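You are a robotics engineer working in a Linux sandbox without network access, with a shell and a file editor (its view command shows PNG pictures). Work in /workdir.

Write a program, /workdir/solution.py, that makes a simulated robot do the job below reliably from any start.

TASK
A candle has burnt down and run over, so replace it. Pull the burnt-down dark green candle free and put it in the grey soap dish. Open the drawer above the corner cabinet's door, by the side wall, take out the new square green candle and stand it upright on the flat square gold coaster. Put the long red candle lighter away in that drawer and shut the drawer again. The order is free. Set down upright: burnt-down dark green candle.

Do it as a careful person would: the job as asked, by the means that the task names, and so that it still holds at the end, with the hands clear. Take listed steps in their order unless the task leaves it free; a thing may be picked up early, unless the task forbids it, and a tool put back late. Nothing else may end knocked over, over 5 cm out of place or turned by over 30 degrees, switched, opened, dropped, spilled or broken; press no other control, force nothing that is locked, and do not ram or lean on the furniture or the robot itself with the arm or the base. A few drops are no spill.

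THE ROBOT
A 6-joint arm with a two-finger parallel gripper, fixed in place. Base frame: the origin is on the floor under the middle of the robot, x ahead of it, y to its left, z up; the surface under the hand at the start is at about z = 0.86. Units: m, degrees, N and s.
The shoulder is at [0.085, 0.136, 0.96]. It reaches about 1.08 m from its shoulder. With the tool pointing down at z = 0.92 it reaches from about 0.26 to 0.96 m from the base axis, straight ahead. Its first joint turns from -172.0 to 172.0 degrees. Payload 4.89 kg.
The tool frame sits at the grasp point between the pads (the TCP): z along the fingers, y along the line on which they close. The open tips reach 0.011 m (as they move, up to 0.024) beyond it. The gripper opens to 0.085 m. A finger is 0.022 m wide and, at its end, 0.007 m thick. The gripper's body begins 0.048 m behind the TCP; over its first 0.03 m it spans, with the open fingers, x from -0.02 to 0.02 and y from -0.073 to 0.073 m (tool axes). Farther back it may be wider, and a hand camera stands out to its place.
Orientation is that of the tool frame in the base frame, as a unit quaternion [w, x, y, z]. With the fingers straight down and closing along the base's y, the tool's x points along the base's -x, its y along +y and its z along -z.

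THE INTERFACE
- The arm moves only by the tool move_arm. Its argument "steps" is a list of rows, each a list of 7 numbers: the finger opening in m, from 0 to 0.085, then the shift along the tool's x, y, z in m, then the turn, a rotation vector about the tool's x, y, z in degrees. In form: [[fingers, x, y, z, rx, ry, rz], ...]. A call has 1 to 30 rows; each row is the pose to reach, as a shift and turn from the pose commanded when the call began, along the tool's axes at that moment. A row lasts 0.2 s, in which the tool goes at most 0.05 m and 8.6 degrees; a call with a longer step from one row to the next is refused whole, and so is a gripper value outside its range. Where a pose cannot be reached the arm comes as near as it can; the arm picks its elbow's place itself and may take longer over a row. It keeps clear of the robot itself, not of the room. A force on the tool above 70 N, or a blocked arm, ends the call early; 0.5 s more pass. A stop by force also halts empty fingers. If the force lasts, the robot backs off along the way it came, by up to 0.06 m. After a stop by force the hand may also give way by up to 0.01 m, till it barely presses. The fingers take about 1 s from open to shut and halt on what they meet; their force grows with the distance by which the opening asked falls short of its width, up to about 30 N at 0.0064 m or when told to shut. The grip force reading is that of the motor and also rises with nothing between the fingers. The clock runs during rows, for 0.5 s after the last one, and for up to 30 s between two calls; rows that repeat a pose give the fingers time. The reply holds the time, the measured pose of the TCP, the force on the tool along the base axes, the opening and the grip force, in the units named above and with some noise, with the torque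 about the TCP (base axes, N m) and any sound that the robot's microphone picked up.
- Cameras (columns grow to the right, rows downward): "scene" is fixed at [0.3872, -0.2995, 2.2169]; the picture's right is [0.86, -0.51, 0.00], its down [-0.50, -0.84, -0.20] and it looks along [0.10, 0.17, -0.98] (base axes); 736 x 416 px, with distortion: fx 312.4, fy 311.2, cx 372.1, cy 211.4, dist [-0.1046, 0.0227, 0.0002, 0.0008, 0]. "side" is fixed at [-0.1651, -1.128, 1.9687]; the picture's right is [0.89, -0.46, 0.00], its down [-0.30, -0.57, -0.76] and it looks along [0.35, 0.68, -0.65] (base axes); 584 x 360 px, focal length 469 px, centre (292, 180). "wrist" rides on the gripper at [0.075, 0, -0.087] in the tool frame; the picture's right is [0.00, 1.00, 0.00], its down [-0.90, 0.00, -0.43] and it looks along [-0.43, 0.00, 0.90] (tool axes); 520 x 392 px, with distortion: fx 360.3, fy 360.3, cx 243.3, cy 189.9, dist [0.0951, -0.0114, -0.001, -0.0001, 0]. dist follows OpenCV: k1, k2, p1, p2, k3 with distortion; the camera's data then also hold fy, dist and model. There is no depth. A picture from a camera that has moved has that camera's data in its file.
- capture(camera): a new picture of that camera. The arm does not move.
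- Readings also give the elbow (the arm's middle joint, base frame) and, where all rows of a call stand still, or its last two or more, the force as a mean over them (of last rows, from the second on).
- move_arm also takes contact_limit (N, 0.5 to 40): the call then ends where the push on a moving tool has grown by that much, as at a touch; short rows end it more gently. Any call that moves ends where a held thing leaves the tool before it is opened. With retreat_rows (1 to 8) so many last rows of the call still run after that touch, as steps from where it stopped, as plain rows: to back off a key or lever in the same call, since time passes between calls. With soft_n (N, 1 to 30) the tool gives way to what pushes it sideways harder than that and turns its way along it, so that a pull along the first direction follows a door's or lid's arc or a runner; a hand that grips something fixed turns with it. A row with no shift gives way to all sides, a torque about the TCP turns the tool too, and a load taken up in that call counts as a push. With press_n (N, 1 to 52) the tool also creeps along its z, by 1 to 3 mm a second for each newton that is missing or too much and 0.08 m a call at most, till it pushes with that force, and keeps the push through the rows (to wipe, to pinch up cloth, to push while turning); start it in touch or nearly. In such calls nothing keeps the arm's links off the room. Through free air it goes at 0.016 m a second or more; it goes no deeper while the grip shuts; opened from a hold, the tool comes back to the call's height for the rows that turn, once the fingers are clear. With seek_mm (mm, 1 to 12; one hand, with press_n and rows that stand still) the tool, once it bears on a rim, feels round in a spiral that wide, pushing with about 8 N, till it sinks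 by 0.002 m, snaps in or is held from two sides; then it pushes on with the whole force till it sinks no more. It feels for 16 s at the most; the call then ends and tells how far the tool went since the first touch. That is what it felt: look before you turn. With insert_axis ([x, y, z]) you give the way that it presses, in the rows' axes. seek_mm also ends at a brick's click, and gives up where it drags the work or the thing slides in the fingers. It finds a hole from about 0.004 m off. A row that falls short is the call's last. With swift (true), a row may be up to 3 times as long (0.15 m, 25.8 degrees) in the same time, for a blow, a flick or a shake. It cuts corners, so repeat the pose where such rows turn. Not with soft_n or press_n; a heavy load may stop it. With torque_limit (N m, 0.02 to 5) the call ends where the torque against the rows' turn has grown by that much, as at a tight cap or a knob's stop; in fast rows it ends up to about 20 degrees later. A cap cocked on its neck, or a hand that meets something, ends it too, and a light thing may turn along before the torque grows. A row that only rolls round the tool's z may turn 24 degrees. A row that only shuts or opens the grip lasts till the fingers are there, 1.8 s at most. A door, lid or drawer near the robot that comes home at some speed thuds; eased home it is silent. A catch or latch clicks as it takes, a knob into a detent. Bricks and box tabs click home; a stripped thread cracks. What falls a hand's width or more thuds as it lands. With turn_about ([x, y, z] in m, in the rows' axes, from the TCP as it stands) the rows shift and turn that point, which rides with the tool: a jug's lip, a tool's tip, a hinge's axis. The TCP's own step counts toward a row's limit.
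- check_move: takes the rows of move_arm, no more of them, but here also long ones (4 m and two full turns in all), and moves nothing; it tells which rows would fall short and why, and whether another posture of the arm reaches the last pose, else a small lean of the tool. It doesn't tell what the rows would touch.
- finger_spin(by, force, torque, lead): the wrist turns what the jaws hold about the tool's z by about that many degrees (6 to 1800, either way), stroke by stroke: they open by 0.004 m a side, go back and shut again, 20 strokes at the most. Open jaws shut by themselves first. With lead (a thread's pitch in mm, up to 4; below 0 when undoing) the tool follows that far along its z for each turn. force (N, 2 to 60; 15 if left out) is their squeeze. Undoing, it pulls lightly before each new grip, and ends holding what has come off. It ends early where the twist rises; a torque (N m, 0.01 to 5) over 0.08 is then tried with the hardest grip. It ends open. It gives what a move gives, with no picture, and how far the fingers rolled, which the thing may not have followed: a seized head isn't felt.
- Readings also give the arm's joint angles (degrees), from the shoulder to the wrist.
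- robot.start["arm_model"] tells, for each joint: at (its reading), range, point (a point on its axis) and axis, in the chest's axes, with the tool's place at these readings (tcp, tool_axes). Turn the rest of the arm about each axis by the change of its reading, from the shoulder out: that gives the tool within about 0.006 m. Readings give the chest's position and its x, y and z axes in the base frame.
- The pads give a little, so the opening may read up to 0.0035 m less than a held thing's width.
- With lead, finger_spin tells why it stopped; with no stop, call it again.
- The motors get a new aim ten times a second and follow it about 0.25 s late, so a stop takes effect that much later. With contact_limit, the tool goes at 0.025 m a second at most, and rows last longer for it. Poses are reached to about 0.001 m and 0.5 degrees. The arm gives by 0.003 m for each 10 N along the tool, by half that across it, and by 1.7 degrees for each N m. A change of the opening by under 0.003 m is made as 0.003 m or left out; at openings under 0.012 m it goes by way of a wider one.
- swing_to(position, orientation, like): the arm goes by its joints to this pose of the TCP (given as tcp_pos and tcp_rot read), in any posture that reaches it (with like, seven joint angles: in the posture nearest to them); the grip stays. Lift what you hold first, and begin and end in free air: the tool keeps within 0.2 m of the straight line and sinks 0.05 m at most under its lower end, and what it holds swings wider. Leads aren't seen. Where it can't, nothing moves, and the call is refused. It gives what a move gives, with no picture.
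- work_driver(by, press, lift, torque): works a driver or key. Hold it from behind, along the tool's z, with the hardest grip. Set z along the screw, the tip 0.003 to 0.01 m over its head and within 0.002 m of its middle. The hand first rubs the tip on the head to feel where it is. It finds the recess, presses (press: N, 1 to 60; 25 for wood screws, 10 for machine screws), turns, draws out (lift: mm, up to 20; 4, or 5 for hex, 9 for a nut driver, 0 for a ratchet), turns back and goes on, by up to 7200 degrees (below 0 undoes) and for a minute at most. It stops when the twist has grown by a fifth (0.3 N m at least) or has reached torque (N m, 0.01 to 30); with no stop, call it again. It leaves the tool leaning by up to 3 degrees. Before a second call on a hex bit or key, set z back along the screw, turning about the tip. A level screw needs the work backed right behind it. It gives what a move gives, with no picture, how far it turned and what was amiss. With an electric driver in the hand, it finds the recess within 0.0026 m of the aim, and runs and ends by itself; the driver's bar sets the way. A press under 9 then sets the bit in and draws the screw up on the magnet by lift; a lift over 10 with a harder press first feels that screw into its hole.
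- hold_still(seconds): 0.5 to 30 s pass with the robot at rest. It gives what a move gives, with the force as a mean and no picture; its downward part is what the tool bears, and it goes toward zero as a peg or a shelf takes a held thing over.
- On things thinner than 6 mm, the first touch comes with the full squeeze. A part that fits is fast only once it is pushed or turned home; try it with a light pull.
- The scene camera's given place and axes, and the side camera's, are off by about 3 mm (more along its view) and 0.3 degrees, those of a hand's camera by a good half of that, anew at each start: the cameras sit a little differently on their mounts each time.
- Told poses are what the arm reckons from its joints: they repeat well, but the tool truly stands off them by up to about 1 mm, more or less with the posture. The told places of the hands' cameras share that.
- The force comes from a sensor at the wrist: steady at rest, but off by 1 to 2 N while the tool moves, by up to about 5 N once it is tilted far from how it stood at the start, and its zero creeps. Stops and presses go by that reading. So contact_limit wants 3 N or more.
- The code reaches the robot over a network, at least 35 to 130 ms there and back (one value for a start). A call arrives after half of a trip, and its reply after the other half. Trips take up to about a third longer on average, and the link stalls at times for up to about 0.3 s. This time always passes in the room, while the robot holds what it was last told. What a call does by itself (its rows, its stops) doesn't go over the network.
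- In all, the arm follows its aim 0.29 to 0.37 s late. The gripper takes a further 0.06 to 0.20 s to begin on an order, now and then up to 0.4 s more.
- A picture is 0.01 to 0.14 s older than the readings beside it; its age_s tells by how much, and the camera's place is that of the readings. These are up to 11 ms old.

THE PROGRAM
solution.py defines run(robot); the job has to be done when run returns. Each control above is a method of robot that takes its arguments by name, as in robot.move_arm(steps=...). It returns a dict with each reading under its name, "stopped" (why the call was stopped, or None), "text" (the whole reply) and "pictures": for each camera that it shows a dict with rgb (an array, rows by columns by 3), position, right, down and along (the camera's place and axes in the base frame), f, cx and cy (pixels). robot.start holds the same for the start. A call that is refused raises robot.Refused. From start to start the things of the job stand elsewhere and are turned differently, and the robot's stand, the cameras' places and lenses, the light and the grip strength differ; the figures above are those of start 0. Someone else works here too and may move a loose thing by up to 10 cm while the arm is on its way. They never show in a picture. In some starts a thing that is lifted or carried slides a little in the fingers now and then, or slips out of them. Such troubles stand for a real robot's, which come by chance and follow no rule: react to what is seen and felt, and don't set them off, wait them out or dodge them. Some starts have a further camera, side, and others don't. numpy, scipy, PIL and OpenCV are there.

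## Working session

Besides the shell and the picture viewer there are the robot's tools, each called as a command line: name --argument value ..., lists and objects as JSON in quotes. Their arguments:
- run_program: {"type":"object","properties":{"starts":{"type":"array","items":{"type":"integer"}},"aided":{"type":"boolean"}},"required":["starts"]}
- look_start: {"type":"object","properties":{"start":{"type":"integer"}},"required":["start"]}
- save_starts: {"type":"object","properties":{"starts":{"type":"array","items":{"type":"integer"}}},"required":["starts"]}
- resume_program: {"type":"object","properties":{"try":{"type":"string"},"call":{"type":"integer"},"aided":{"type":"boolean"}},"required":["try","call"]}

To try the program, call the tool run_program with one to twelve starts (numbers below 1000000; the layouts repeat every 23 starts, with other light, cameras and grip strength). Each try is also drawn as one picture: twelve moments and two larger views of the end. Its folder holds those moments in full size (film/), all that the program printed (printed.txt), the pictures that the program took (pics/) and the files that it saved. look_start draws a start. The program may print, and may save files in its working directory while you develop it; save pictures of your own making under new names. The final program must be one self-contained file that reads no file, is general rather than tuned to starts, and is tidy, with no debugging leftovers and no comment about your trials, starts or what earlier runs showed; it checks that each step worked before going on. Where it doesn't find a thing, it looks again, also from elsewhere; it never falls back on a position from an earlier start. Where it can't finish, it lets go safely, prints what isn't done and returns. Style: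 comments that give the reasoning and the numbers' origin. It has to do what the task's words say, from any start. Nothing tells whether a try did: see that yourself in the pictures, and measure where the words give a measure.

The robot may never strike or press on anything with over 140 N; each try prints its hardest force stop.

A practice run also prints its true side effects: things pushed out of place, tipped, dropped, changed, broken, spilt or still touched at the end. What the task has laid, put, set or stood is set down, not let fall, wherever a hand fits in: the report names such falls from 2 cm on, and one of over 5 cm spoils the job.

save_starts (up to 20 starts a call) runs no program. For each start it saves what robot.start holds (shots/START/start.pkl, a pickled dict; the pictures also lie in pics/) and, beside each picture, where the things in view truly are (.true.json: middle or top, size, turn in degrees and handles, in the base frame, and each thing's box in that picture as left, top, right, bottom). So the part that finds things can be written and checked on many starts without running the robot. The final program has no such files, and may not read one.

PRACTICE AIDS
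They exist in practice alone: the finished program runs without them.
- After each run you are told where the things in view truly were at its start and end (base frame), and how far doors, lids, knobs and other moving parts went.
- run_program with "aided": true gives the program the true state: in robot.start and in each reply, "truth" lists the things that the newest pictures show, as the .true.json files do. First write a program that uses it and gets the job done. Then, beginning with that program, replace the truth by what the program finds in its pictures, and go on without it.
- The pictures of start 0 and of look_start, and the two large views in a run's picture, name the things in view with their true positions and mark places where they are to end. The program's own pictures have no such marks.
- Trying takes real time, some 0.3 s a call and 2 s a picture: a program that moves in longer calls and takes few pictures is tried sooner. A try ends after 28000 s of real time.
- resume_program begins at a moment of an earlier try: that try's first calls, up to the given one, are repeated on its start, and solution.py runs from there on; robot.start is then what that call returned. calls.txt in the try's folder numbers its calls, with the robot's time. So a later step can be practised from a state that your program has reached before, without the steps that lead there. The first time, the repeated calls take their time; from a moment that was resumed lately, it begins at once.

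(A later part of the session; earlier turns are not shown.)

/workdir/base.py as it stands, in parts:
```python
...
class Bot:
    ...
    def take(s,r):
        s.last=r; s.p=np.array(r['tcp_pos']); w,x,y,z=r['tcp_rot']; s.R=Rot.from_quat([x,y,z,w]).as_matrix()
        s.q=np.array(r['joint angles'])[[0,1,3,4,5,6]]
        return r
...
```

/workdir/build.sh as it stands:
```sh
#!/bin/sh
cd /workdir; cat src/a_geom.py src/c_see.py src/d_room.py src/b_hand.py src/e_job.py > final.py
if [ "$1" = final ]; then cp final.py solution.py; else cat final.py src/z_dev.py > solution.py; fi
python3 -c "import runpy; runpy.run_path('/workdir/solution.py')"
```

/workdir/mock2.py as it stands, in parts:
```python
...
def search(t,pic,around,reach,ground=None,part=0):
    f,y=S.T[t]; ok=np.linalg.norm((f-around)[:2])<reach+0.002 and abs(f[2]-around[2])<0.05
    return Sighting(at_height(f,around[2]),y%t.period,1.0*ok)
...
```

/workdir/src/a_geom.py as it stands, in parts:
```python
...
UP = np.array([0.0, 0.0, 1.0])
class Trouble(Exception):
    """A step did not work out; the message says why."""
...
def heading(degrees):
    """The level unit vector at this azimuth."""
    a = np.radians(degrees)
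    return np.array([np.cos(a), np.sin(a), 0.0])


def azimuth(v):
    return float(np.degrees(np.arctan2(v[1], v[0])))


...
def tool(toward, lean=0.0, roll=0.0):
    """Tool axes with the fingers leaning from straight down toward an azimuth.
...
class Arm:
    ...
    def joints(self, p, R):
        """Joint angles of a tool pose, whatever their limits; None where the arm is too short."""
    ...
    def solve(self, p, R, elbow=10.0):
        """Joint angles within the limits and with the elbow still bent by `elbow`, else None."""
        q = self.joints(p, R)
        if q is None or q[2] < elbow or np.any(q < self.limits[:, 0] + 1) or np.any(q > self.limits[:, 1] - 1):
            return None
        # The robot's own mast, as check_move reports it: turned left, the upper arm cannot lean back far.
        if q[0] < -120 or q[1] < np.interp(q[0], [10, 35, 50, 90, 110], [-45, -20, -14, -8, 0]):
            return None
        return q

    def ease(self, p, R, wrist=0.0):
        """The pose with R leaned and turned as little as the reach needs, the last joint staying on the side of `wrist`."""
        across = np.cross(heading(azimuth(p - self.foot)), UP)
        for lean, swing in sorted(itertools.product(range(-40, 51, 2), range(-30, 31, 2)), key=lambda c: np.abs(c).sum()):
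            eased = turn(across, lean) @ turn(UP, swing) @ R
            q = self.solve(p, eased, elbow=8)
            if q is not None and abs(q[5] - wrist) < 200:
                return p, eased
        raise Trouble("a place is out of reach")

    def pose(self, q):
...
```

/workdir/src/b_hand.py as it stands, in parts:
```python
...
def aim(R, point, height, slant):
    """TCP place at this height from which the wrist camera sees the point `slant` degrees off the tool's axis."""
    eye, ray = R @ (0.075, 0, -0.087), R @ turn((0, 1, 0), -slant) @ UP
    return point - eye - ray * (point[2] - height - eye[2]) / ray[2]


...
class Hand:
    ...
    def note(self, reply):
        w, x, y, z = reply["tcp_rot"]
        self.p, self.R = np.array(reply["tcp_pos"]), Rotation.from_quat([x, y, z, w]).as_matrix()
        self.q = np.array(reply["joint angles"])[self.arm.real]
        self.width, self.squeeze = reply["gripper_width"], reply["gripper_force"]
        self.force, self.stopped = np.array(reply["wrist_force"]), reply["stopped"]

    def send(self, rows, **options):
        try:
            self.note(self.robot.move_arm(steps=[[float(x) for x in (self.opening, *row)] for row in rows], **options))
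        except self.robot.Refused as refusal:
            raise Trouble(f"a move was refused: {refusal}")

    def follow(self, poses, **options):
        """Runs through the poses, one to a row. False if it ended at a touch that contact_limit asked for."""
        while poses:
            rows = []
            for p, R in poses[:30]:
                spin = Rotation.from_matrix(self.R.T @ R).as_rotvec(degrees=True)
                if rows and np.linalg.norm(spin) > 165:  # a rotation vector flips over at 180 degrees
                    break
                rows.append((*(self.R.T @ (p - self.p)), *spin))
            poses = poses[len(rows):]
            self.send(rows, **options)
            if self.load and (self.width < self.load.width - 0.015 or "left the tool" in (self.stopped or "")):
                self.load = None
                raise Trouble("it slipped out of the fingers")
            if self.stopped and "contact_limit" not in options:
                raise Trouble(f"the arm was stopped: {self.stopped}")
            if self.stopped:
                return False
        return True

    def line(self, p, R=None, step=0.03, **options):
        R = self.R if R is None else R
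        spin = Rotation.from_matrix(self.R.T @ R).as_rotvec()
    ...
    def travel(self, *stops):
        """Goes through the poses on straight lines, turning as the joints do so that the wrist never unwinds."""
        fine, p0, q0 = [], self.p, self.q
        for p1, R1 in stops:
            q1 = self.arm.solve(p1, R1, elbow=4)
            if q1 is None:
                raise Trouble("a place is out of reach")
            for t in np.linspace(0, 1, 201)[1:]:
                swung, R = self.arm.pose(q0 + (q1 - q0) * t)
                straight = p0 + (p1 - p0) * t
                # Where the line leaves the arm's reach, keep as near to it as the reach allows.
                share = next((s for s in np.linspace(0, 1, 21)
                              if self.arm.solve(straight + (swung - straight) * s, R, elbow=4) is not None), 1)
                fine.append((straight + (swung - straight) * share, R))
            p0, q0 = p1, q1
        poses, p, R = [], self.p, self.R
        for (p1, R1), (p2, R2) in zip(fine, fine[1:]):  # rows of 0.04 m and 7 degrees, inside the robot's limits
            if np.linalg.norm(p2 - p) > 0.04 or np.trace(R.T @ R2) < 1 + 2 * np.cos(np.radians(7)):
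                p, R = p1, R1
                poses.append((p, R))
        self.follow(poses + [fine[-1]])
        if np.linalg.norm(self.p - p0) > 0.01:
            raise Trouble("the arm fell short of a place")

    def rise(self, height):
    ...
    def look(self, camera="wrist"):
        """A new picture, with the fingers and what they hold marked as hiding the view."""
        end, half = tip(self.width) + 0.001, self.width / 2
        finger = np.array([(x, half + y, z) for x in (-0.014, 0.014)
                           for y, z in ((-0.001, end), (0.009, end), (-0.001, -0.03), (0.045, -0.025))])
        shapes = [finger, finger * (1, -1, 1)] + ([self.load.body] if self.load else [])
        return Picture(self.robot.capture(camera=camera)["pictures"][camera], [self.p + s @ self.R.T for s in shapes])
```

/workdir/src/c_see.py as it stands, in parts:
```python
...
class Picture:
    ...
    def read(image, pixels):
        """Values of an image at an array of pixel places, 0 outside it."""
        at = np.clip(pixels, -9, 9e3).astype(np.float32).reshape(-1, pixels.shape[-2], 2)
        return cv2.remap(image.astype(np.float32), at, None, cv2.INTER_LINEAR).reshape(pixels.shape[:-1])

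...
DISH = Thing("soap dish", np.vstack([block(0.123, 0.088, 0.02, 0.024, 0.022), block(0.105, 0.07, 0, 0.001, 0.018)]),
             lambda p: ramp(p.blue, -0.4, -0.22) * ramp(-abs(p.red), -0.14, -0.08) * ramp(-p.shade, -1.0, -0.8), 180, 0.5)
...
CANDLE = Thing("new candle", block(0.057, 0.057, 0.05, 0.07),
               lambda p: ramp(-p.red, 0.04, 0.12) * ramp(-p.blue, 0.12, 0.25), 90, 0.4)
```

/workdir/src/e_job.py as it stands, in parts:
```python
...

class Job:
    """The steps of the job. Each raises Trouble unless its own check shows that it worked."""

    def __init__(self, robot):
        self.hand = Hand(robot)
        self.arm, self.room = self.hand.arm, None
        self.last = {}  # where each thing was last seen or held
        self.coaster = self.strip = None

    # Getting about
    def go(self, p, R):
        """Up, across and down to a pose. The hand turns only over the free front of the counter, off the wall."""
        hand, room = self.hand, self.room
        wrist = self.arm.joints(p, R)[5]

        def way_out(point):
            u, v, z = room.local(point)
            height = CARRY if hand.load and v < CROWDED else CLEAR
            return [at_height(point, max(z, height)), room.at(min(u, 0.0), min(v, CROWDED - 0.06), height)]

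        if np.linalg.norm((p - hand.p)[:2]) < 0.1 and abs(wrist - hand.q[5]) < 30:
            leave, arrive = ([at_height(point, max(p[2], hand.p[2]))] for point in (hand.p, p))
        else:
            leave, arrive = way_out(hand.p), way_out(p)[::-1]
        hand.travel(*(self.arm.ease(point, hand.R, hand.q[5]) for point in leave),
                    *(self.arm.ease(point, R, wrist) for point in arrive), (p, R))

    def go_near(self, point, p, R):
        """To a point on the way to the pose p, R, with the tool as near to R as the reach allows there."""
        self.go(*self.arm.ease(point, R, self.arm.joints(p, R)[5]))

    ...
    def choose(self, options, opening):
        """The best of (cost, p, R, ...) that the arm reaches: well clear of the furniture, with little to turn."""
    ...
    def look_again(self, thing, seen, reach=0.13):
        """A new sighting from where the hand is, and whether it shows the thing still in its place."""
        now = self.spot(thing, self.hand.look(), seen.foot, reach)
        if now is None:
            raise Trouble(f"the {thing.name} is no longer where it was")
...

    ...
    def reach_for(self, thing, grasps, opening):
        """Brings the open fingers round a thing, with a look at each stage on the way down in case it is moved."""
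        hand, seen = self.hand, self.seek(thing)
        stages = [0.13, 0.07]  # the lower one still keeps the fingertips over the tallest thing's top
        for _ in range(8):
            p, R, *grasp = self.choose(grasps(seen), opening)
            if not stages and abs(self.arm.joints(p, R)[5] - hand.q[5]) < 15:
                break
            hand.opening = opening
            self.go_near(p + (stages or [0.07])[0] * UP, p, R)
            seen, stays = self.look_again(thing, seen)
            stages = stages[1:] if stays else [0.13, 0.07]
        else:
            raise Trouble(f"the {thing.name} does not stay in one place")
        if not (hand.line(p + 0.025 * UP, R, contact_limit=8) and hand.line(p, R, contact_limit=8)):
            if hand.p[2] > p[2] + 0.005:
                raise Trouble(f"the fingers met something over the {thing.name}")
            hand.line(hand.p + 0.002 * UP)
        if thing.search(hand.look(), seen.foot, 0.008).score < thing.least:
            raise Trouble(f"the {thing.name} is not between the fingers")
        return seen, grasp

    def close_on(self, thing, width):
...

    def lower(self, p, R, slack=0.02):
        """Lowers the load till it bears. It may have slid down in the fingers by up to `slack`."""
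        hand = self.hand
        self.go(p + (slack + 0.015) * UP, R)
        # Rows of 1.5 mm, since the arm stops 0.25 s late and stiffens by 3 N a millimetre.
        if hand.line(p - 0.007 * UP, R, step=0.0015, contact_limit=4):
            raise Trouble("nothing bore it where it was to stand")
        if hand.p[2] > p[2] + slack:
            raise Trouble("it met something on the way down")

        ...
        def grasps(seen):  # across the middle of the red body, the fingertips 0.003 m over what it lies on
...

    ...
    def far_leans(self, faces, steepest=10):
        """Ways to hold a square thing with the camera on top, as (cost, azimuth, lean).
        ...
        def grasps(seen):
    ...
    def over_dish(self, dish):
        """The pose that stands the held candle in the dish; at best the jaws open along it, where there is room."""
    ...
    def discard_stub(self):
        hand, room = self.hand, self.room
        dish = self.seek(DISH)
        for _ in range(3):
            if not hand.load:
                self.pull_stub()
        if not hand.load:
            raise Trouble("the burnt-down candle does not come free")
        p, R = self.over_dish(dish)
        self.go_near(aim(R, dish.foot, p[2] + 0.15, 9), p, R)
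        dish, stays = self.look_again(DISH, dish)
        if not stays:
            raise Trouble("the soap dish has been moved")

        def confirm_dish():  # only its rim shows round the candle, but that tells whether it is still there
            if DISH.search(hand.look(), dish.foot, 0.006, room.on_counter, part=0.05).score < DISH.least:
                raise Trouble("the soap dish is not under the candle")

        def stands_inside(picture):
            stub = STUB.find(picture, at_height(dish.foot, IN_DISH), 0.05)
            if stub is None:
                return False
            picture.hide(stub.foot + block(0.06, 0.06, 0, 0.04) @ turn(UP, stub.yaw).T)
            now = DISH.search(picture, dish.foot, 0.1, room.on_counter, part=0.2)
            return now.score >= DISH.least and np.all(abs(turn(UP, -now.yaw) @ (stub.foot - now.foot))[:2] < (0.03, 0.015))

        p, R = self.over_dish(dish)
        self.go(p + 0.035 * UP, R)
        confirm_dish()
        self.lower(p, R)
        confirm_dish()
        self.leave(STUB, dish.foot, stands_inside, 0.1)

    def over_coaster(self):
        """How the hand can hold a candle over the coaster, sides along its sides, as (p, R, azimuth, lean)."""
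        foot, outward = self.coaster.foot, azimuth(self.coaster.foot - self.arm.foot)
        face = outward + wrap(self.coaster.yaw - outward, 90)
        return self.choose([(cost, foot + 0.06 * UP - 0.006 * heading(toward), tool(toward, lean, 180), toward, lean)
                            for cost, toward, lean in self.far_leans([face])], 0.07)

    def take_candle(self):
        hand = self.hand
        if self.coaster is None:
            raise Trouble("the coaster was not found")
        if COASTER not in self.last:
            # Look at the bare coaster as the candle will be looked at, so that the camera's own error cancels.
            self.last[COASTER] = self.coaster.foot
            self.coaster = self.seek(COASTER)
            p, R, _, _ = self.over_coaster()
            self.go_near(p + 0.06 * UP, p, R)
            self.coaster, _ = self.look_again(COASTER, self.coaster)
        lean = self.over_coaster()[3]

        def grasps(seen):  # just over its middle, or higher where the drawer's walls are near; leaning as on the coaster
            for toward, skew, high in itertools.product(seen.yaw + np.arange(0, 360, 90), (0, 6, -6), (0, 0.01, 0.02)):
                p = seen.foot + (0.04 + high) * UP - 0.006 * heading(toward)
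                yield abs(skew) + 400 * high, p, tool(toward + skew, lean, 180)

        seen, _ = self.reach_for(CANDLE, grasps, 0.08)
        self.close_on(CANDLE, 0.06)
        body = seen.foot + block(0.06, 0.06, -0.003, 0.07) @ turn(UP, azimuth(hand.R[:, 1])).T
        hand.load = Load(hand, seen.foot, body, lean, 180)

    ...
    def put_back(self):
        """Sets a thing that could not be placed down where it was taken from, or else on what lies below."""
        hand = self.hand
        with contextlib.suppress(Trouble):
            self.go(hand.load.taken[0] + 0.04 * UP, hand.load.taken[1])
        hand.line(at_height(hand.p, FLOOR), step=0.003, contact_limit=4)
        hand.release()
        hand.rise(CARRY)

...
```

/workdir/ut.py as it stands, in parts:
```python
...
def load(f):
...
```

```bash
cd /workdir && python3 - <<'EOF'
import re
def sub(path, a, b):
    s=open(path).read(); assert s.count(a)==1,(path,a,s.count(a)); open(path,'w').write(s.replace(a,b))
A,B,E='src/a_geom.py','src/b_hand.py','src/e_job.py'
sub(A,"""        # The robot's own mast, as check_move reports it: turned left, the upper arm cannot lean back far.
        if q[0] < -120 or q[1] < np.interp(q[0], [10, 35, 50, 90, 110], [-45, -20, -14, -8, 0]):
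""","""        # The robot's own mast: turned left, the upper arm cannot lean back far. From check_move, plus 3 degrees.
        if q[0] < -120 or q[1] < np.interp(q[0], [10, 35, 50, 90, 110], [-42, -17, -11, -5, 3]):
""")
sub(B,"""        self.width, self.squeeze = reply["gripper_width"], reply["gripper_force"]
        self.force, self.stopped = np.array(reply["wrist_force"]), reply["stopped"]
""","""        self.width, self.force, self.stopped = reply["gripper_width"], np.array(reply["wrist_force"]), reply["stopped"]
""")
sub(B,"""            poses = poses[len(rows):]
            self.send(rows, **options)
""","""            goal, poses = poses[len(rows) - 1][0], poses[len(rows):]
            self.send(rows, **options)
""")
sub(B,"""            if self.stopped:
                return False
        return True
""","""            if self.stopped:
                return False
            if np.linalg.norm(self.p - goal) > 0.01:
                raise Trouble("the arm fell short of a place")
        return True
""")
sub(B,"""                swung, R = self.arm.pose(q0 + (q1 - q0) * t)
                straight = p0 + (p1 - p0) * t
                # Where the line leaves the arm's reach, keep as near to it as the reach allows.
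                share = next((s for s in np.linspace(0, 1, 21)
                              if self.arm.solve(straight + (swung - straight) * s, R, elbow=4) is not None), 1)
                fine.append((straight + (swung - straight) * share, R))
            p0, q0 = p1, q1
        poses, p, R = [], self.p, self.R
        for (p1, R1), (p2, R2) in zip(fine, fine[1:]):  # rows of 0.04 m and 7 degrees, inside the robot's limits
            if np.linalg.norm(p2 - p) > 0.04 or np.trace(R.T @ R2) < 1 + 2 * np.cos(np.radians(7)):
                p, R = p1, R1
                poses.append((p, R))
        self.follow(poses + [fine[-1]])
        if np.linalg.norm(self.p - p0) > 0.01:
            raise Trouble("the arm fell short of a place")
""","""                swung, R = self.arm.pose(q0 + (q1 - q0) * t)
                # Where the line leaves the arm's reach, bend it toward the joints' own arc, then away from the mast.
                wide = swung + 0.1 * heading(azimuth(swung - self.arm.foot))
                nearby = np.vstack([np.linspace(p0 + (p1 - p0) * t, swung, 21), np.linspace(swung, wide, 21)])
                fine.append((next((p for p in nearby if self.arm.solve(p, R, elbow=4) is not None), swung), R))
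            p0, q0 = p1, q1
        poses, p, R = [], self.p, self.R
        for (p1, R1), (p2, R2) in zip(fine, fine[1:]):  # rows of 0.04 m and 7 degrees, inside the robot's limits
            if np.linalg.norm(p2 - p) > 0.04 or np.trace(R.T @ R2) < 1 + 2 * np.cos(np.radians(7)):
                poses += [(x, R1) for x in np.linspace(p, p1, 2 + int(np.linalg.norm(p1 - p) / 0.041))[1:]]
                p, R = p1, R1
        self.follow(poses + [fine[-1]])
""")
sub(E,"""        p, R = self.over_dish(dish)
        self.go_near(aim(R, dish.foot, p[2] + 0.15, 9), p, R)
        dish, stays = self.look_again(DISH, dish)
        if not stays:
            raise Trouble("the soap dish has been moved")

        def confirm_dish():  # only its rim shows round the candle, but that tells whether it is still there
            if DISH.search(hand.look(), dish.foot, 0.006, room.on_counter, part=0.05).score < DISH.least:
                raise Trouble("the soap dish is not under the candle")
""","""        p, R = self.over_dish(dish)
        hover = aim(R, dish.foot, p[2] + 0.15, 9)  # from here the whole dish shows above the candle
        if self.arm.solve(hover, R) is not None:
            self.go(hover, R)
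            dish, stays = self.look_again(DISH, dish)
            if not stays:
                raise Trouble("the soap dish has been moved")

        def confirm_dish():  # only its rim shows round the candle, but that tells whether it is still there
            if DISH.search(hand.look(), dish.foot, 0.006, room.on_counter, part=0.05).score < 0.65:
                raise Trouble("the soap dish is not under the candle")
""")
sub(E,"""        return self.choose([(cost, foot + 0.06 * UP - 0.006 * heading(toward), tool(toward, lean, 180), toward, lean)
                            for cost, toward, lean in self.far_leans([face])], 0.07)
""","""        return self.choose([(cost, candle_hold(foot, toward, lean, True), tool(toward, lean, 180), toward, lean)
                            for cost, toward, lean in self.far_leans([face])], 0.07)
""")
sub(E,"""        def grasps(seen):  # just over its middle, or higher where the drawer's walls are near; leaning as on the coaster
            for toward, skew, high in itertools.product(seen.yaw + np.arange(0, 360, 90), (0, 6, -6), (0, 0.01, 0.02)):
                p = seen.foot + (0.04 + high) * UP - 0.006 * heading(toward)
                yield abs(skew) + 400 * high, p, tool(toward + skew, lean, 180)
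""","""        def grasps(seen):  # leaning as it must on the coaster; high, where the drawer's walls are near
            for toward, skew, high in itertools.product(seen.yaw + np.arange(0, 360, 90), (0, 6, -6), (False, True)):
                yield abs(skew) + 4 * high, candle_hold(seen.foot, toward, lean, high), tool(toward + skew, lean, 180)
""")
sub(E,"""class Job:
""","""def candle_hold(foot, toward, lean, high):
    \"\"\"TCP place on the new candle. Any lower, and the fingers' inner links would shut on its top before the pads do.\"\"\"
    return foot + (0.045 + 0.0004 * lean + 0.008 * high) * UP - 0.006 * heading(toward)


class Job:
""")
sub(E,"self.close_on(CANDLE, 0.06)","self.close_on(CANDLE, 0.061)")
EOF
./build.sh && nproc && (for g in "(0,1,2,3,4,5)" "(6,7,8,9,10,11)" "(12,13,14,15,16,17)" "(18,19,20,21,22)"; do python3 mock2.py "$g" 1 > /tmp/m_$RANDOM.txt & done; wait; cat /tmp/m_*.txt | cut -c1-330; rm /tmp/m_*.txt)
```

```text
2
0 140 0.106 0.182 ['burn lean 10', 'new  lean 10'] {}
1 101 0.119 0.126 ['burn lean 18', 'new  lean 20', 'Traceback (most recent call last):\n  File "/workdir/mock2.py", line 75, in <module>\n    try: G[\'run\'](S)\n         ~~~~~~~~^^^\n  File "<string>", line 993, in run\n  File "<string>", line 971, in attempt\n  File "<string>", line 944, in stand_candle\n  File "<string>", lin
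2 144 0.085 0.159 ['burn lean 14', 'new  lean 16'] {}
3 182 0.057 0.149 ['burn lean 30', 'new  lean 36'] {('hand', 'oil'): (np.float64(-0.013), 'discard_stub', [-0.092, 0.554, 0.892])}
4 103 0.03 0.137 ['burn lean 22', 'new  lean 26', 'Traceback (most recent call last):\n  File "/workdir/mock2.py", line 75, in <module>\n    try: G[\'run\'](S)\n         ~~~~~~~~^^^\n  File "<string>", line 993, in run\n  File "<string>", line 971, in attempt\n  File "<string>", line 944, in stand_candle\n  File "<string>", line
5 142 0.042 0.213 ['burn lean 14', 'new  lean 16'] {}
('hand', 'oil') (np.float64(-0.013), 'discard_stub', [-0.092, 0.554, 0.892], 3)
('hand', 'tube') (np.float64(0.019), 'discard_stub', [-0.092, 0.554, 0.934], 3)
('load', 'oil') (np.float64(0.026), 'stand_candle', [-0.088, 0.45, 1.07], 3)
('hand', 'sdish') (np.float64(0.006), 'discard_stub', [-0.154, 0.238, 0.895], 1)
('arm', 'soap') (np.float64(0.012), 'discard_stub', [-0.092, 0.554, 0.886], 3)
('hand', 'furn') (np.float64(0.018), 'stand_candle', [0.091, -0.244, 0.77], 2)
('load', 'sdish') (np.float64(-0.017), 'discard_stub', [-0.154, 0.238, 0.895], 1)
('hand', 'soap') (np.float64(0.022), 'discard_stub', [-0.092, 0.554, 0.886], 3)
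('arm', 'oil') (np.float64(0.036), 'discard_stub', [-0.092, 0.554, 0.886], 3)
18 141 0.116 0.168 ['burn lean 14', 'new  lean 16'] {('arm', 'furn'): (np.float64(0.007), 'stand_candle', [0.122, -0.234, 1.031])}
19 149 0.061 0.163 ['burn lean 20', 'new  lean 24'] {('hand', 'oil'): (np.float64(0.003), 'discard_stub', [-0.091, 0.557, 0.886])}
20 144 0.114 0.152 ['burn lean 10', 'new  lean 10'] {}
21 160 0.084 0.133 ['burn lean 10', 'new  lean 10'] {}
22 153 0.03 0.212 ['burn lean 10', 'new  lean 10'] {}
('hand', 'oil') (np.float64(0.003), 'discard_stub', [-0.091, 0.557, 0.886], 19)
('hand', 'tube') (np.float64(0.024), 'discard_stub', [-0.091, 0.557, 0.886], 19)
('arm', 'soap') (np.float64(0.024), 'discard_stub', [-0.091, 0.557, 0.886], 19)
('arm', 'furn') (np.float64(0.007), 'stand_candle', [0.122, -0.234, 1.031], 18)
('hand', 'furn') (np.float64(0.014), 'stand_candle', [0.122, -0.234, 0.848], 18)
('load', 'oil') (np.float64(0.03), 'stand_candle', [-0.087, 0.45, 1.07], 19)
('load', 'furn') (np.float64(0.027), 'stand_candle', [0.086, -0.273, 0.847], 21)
12 103 0.074 0.199 ['burn lean 22', 'new  lean 26', 'Traceback (most recent call last):\n  File "/workdir/mock2.py", line 75, in <module>\n    try: G[\'run\'](S)\n         ~~~~~~~~^^^\n  File "<string>", line 993, in run\n  File "<string>", line 971, in attempt\n  File "<string>", line 944, in stand_candle\n  File "<string>", li
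13 99 0.145 0.133 ['burn lean 22', 'new  lean 26', 'Traceback (most recent call last):\n  File "/workdir/mock2.py", line 75, in <module>\n    try: G[\'run\'](S)\n         ~~~~~~~~^^^\n  File "<string>", line 993, in run\n  File "<string>", line 971, in attempt\n  File "<string>", line 944, in stand_candle\n  File "<string>", lin
14 146 0.093 0.181 ['burn lean 10', 'new  lean 10'] {}
15 181 0.082 0.183 ['burn lean 30', 'new  lean 36'] {('hand', 'oil'): (np.float64(-0.013), 'discard_stub', [-0.092, 0.554, 0.892])}
16 189 0.063 0.167 ['burn lean 30', 'new  lean 36'] {('hand', 'oil'): (np.float64(-0.013), 'discard_stub', [-0.092, 0.554, 0.892]), ('arm', 'furn'): (np.float64(0.005), 'stand_candle', [0.068, -0.229, 0.978])}
17 157 0.163 0.203 ['burn lean 10', 'new  lean 10'] {}
('hand', 'oil') (np.float64(-0.013), 'discard_stub', [-0.092, 0.554, 0.892], 15)
('hand', 'tube') (np.float64(0.019), 'discard_stub', [-0.092, 0.554, 0.934], 15)
('arm', 'soap') (np.float64(0.012), 'discard_stub', [-0.092, 0.554, 0.886], 16)
('hand', 'furn') (np.float64(0.011), 'stand_candle', [0.145, -0.262, 0.782], 13)
('load', 'oil') (np.float64(0.026), 'stand_candle', [-0.088, 0.442, 1.07], 16)
('hand', 'soap') (np.float64(0.022), 'discard_stub', [-0.092, 0.554, 0.886], 15)
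('arm', 'oil') (np.float64(0.036), 'discard_stub', [-0.092, 0.554, 0.886], 15)
('arm', 'furn') (np.float64(0.005), 'stand_candle', [0.068, -0.229, 0.978], 16)
('load', 'furn') (np.float64(0.015), 'stand_candle', [0.157, -0.198, 0.807], 17)
6 183 0.079 0.182 ['burn lean 30', 'new  lean 36'] {('hand', 'oil'): (np.float64(-0.013), 'discard_stub', [-0.092, 0.554, 0.892])}
7 146 0.04 0.203 ['burn lean 10', 'new  lean 10'] {}
8 108 0.054 0.202 ['burn lean 22', 'new  lean 26', 'Traceback (most recent call last):\n  File "/workdir/mock2.py", line 75, in <module>\n    try: G[\'run\'](S)\n         ~~~~~~~~^^^\n  File "<string>", line 993, in run\n  File "<string>", line 971, in attempt\n  File "<string>", line 944, in stand_candle\n  File "<string>", lin
9 181 0.038 0.156 ['burn lean 16', 'new  lean 18'] {}
10 95 0.044 0.176 ['burn lean 22', 'new  lean 26', 'Traceback (most recent call last):\n  File "/workdir/mock2.py", line 75, in <module>\n    try: G[\'run\'](S)\n         ~~~~~~~~^^^\n  File "<string>", line 993, in run\n  File "<string>", line 971, in attempt\n  File "<string>", line 944, in stand_candle\n  File "<string>", lin
11 104 0.071 0.179 ['burn lean 12', 'new  lean 14', 'Traceback (most recent call last):\n  File "/workdir/mock2.py", line 75, in <module>\n    try: G[\'run\'](S)\n         ~~~~~~~~^^^\n  File "<string>", line 993, in run\n  File "<string>", line 971, in attempt\n  File "<string>", line 944, in stand_candle\n  File "<string>", li
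('hand', 'soap') (np.float64(0.022), 'discard_stub', [-0.092, 0.554, 0.886], 6)
('hand', 'oil') (np.float64(-0.013), 'discard_stub', [-0.092, 0.554, 0.892], 6)
('hand', 'tube') (np.float64(0.019), 'discard_stub', [-0.092, 0.554, 0.934], 6)
('arm', 'soap') (np.float64(0.012), 'discard_stub', [-0.092, 0.554, 0.886], 6)
('arm', 'oil') (np.float64(0.036), 'discard_stub', [-0.092, 0.554, 0.886], 6)
('load', 'oil') (np.float64(0.026), 'stand_candle', [-0.088, 0.439, 1.07], 6)
('arm', 'furn') (np.float64(0.018), 'stand_candle', [0.06, -0.199, 1.038], 8)
('hand', 'furn') (np.float64(0.026), 'stand_candle', [0.06, -0.199, 0.864], 8)
```

```bash
cd /workdir && python3 mock2.py "(1,)" 1 | head -1; grep -n "" final.py | sed -n 935,946p
```

```text
1 101 0.119 0.126 ['burn lean 18', 'new  lean 20', 'Traceback (most recent call last):\n  File "/workdir/mock2.py", line 75, in <module>\n    try: G[\'run\'](S)\n         ~~~~~~~~^^^\n  File "<string>", line 993, in run\n  File "<string>", line 971, in attempt\n  File "<string>", line 944, in stand_candle\n  File "<string>", line 742, in lower\n  File "<string>", line 588, in go\nTypeError: \'NoneType\' object is not subscriptable\n'] {('hand', 'oil'): (np.float64(0.007), 'discard_stub', [-0.09, 0.557, 0.886]), ('hand', 'sdish'): (np.float64(0.006), 'discard_stub', [-0.154, 0.238, 0.895]), ('load', 'sdish'): (np.float64(-0.017), 'discard_stub', [-0.154, 0.238, 0.895])}
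935:    def stand_candle(self):
936:        if not self.hand.load:
937:            self.take_candle()
938:        foot = at_height(self.coaster.foot, ON_COASTER)
939:
940:        def stands_there(picture):
941:            now = CANDLE.find(picture, foot, 0.05)
942:            return now and np.linalg.norm(now.foot - foot) < 0.007
943:
944:        self.lower(*self.hand.load.pose(foot, self.over_coaster()[2]))
945:        self.leave(CANDLE, foot, stands_there, 0.08)
946:
```

```bash
cd /workdir && python3 - <<'EOF'
def sub(path, a, b):
    s=open(path).read(); assert s.count(a)==1,(path,a,s.count(a)); open(path,'w').write(s.replace(a,b))
A,B,E='src/a_geom.py','src/b_hand.py','src/e_job.py'
sub(A,"""    def ease(self, p, R, wrist=0.0):""","""    def reach(self, p, R):
        \"\"\"Joint angles of a pose that the arm has to take.\"\"\"
        q = self.solve(p, R, elbow=4)
        if q is None:
            raise Trouble("a place is out of reach")
        return q

    def ease(self, p, R, wrist=0.0):""")
sub(B,"""            q1 = self.arm.solve(p1, R1, elbow=4)
            if q1 is None:
                raise Trouble("a place is out of reach")
""","""            q1 = self.arm.reach(p1, R1)
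""")
sub(E,"wrist = self.arm.joints(p, R)[5]","wrist = self.arm.reach(p, R)[5]")
sub(E,"self.go(*self.arm.ease(point, R, self.arm.joints(p, R)[5]))","self.go(*self.arm.ease(point, R, self.arm.reach(p, R)[5]))")
sub(E,"abs(self.arm.joints(p, R)[5] - hand.q[5]) < 15","abs(self.arm.reach(p, R)[5] - hand.q[5]) < 15")
sub(E,"""        self.go(p + (slack + 0.015) * UP, R)
""","""        self.go_near(p + (slack + 0.015) * UP, p, R)
""")
sub(E,"""        self.go(p + 0.035 * UP, R)
        confirm_dish()""","""        self.go_near(p + 0.035 * UP, p, R)
        confirm_dish()""")
sub(E,"self.go(hand.load.taken[0] + 0.04 * UP, hand.load.taken[1])","self.go_near(hand.load.taken[0] + 0.04 * UP, *hand.load.taken)")
EOF
./build.sh && (for g in "(1,4,8,10)" "(11,12,13,3)"; do python3 mock2.py "$g" 1 > /tmp/m_$RANDOM.txt & done; wait; cat /tmp/m_*.txt | grep -v "^(" | cut -c1-330; rm /tmp/m_*.txt)
```

```text
11 151 0.071 0.179 ['burn lean 12', 'new  lean 14'] {}
12 148 0.074 0.199 ['burn lean 22', 'new  lean 26'] {('hand', 'oil'): (np.float64(0.002), 'discard_stub', [-0.091, 0.556, 0.892])}
13 144 0.145 0.133 ['burn lean 22', 'new  lean 26'] {('hand', 'oil'): (np.float64(0.002), 'discard_stub', [-0.091, 0.556, 0.892])}
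3 182 0.057 0.149 ['burn lean 30', 'new  lean 36'] {('hand', 'oil'): (np.float64(-0.013), 'discard_stub', [-0.092, 0.554, 0.892])}
1 145 0.119 0.126 ['burn lean 18', 'new  lean 20'] {('hand', 'oil'): (np.float64(0.007), 'discard_stub', [-0.09, 0.557, 0.886]), ('hand', 'sdish'): (np.float64(0.006), 'discard_stub', [-0.154, 0.238, 0.895]), ('load', 'sdish'): (np.float64(-0.017), 'discard_stub', [-0.154, 0.238, 0.895])}
4 148 0.03 0.137 ['burn lean 22', 'new  lean 26'] {('hand', 'oil'): (np.float64(0.002), 'discard_stub', [-0.091, 0.556, 0.892])}
8 156 0.054 0.202 ['burn lean 22', 'new  lean 26'] {('hand', 'oil'): (np.float64(0.002), 'discard_stub', [-0.091, 0.556, 0.892])}
10 143 0.044 0.176 ['burn lean 22', 'new  lean 26'] {('hand', 'oil'): (np.float64(0.002), 'discard_stub', [-0.091, 0.556, 0.892])}
```

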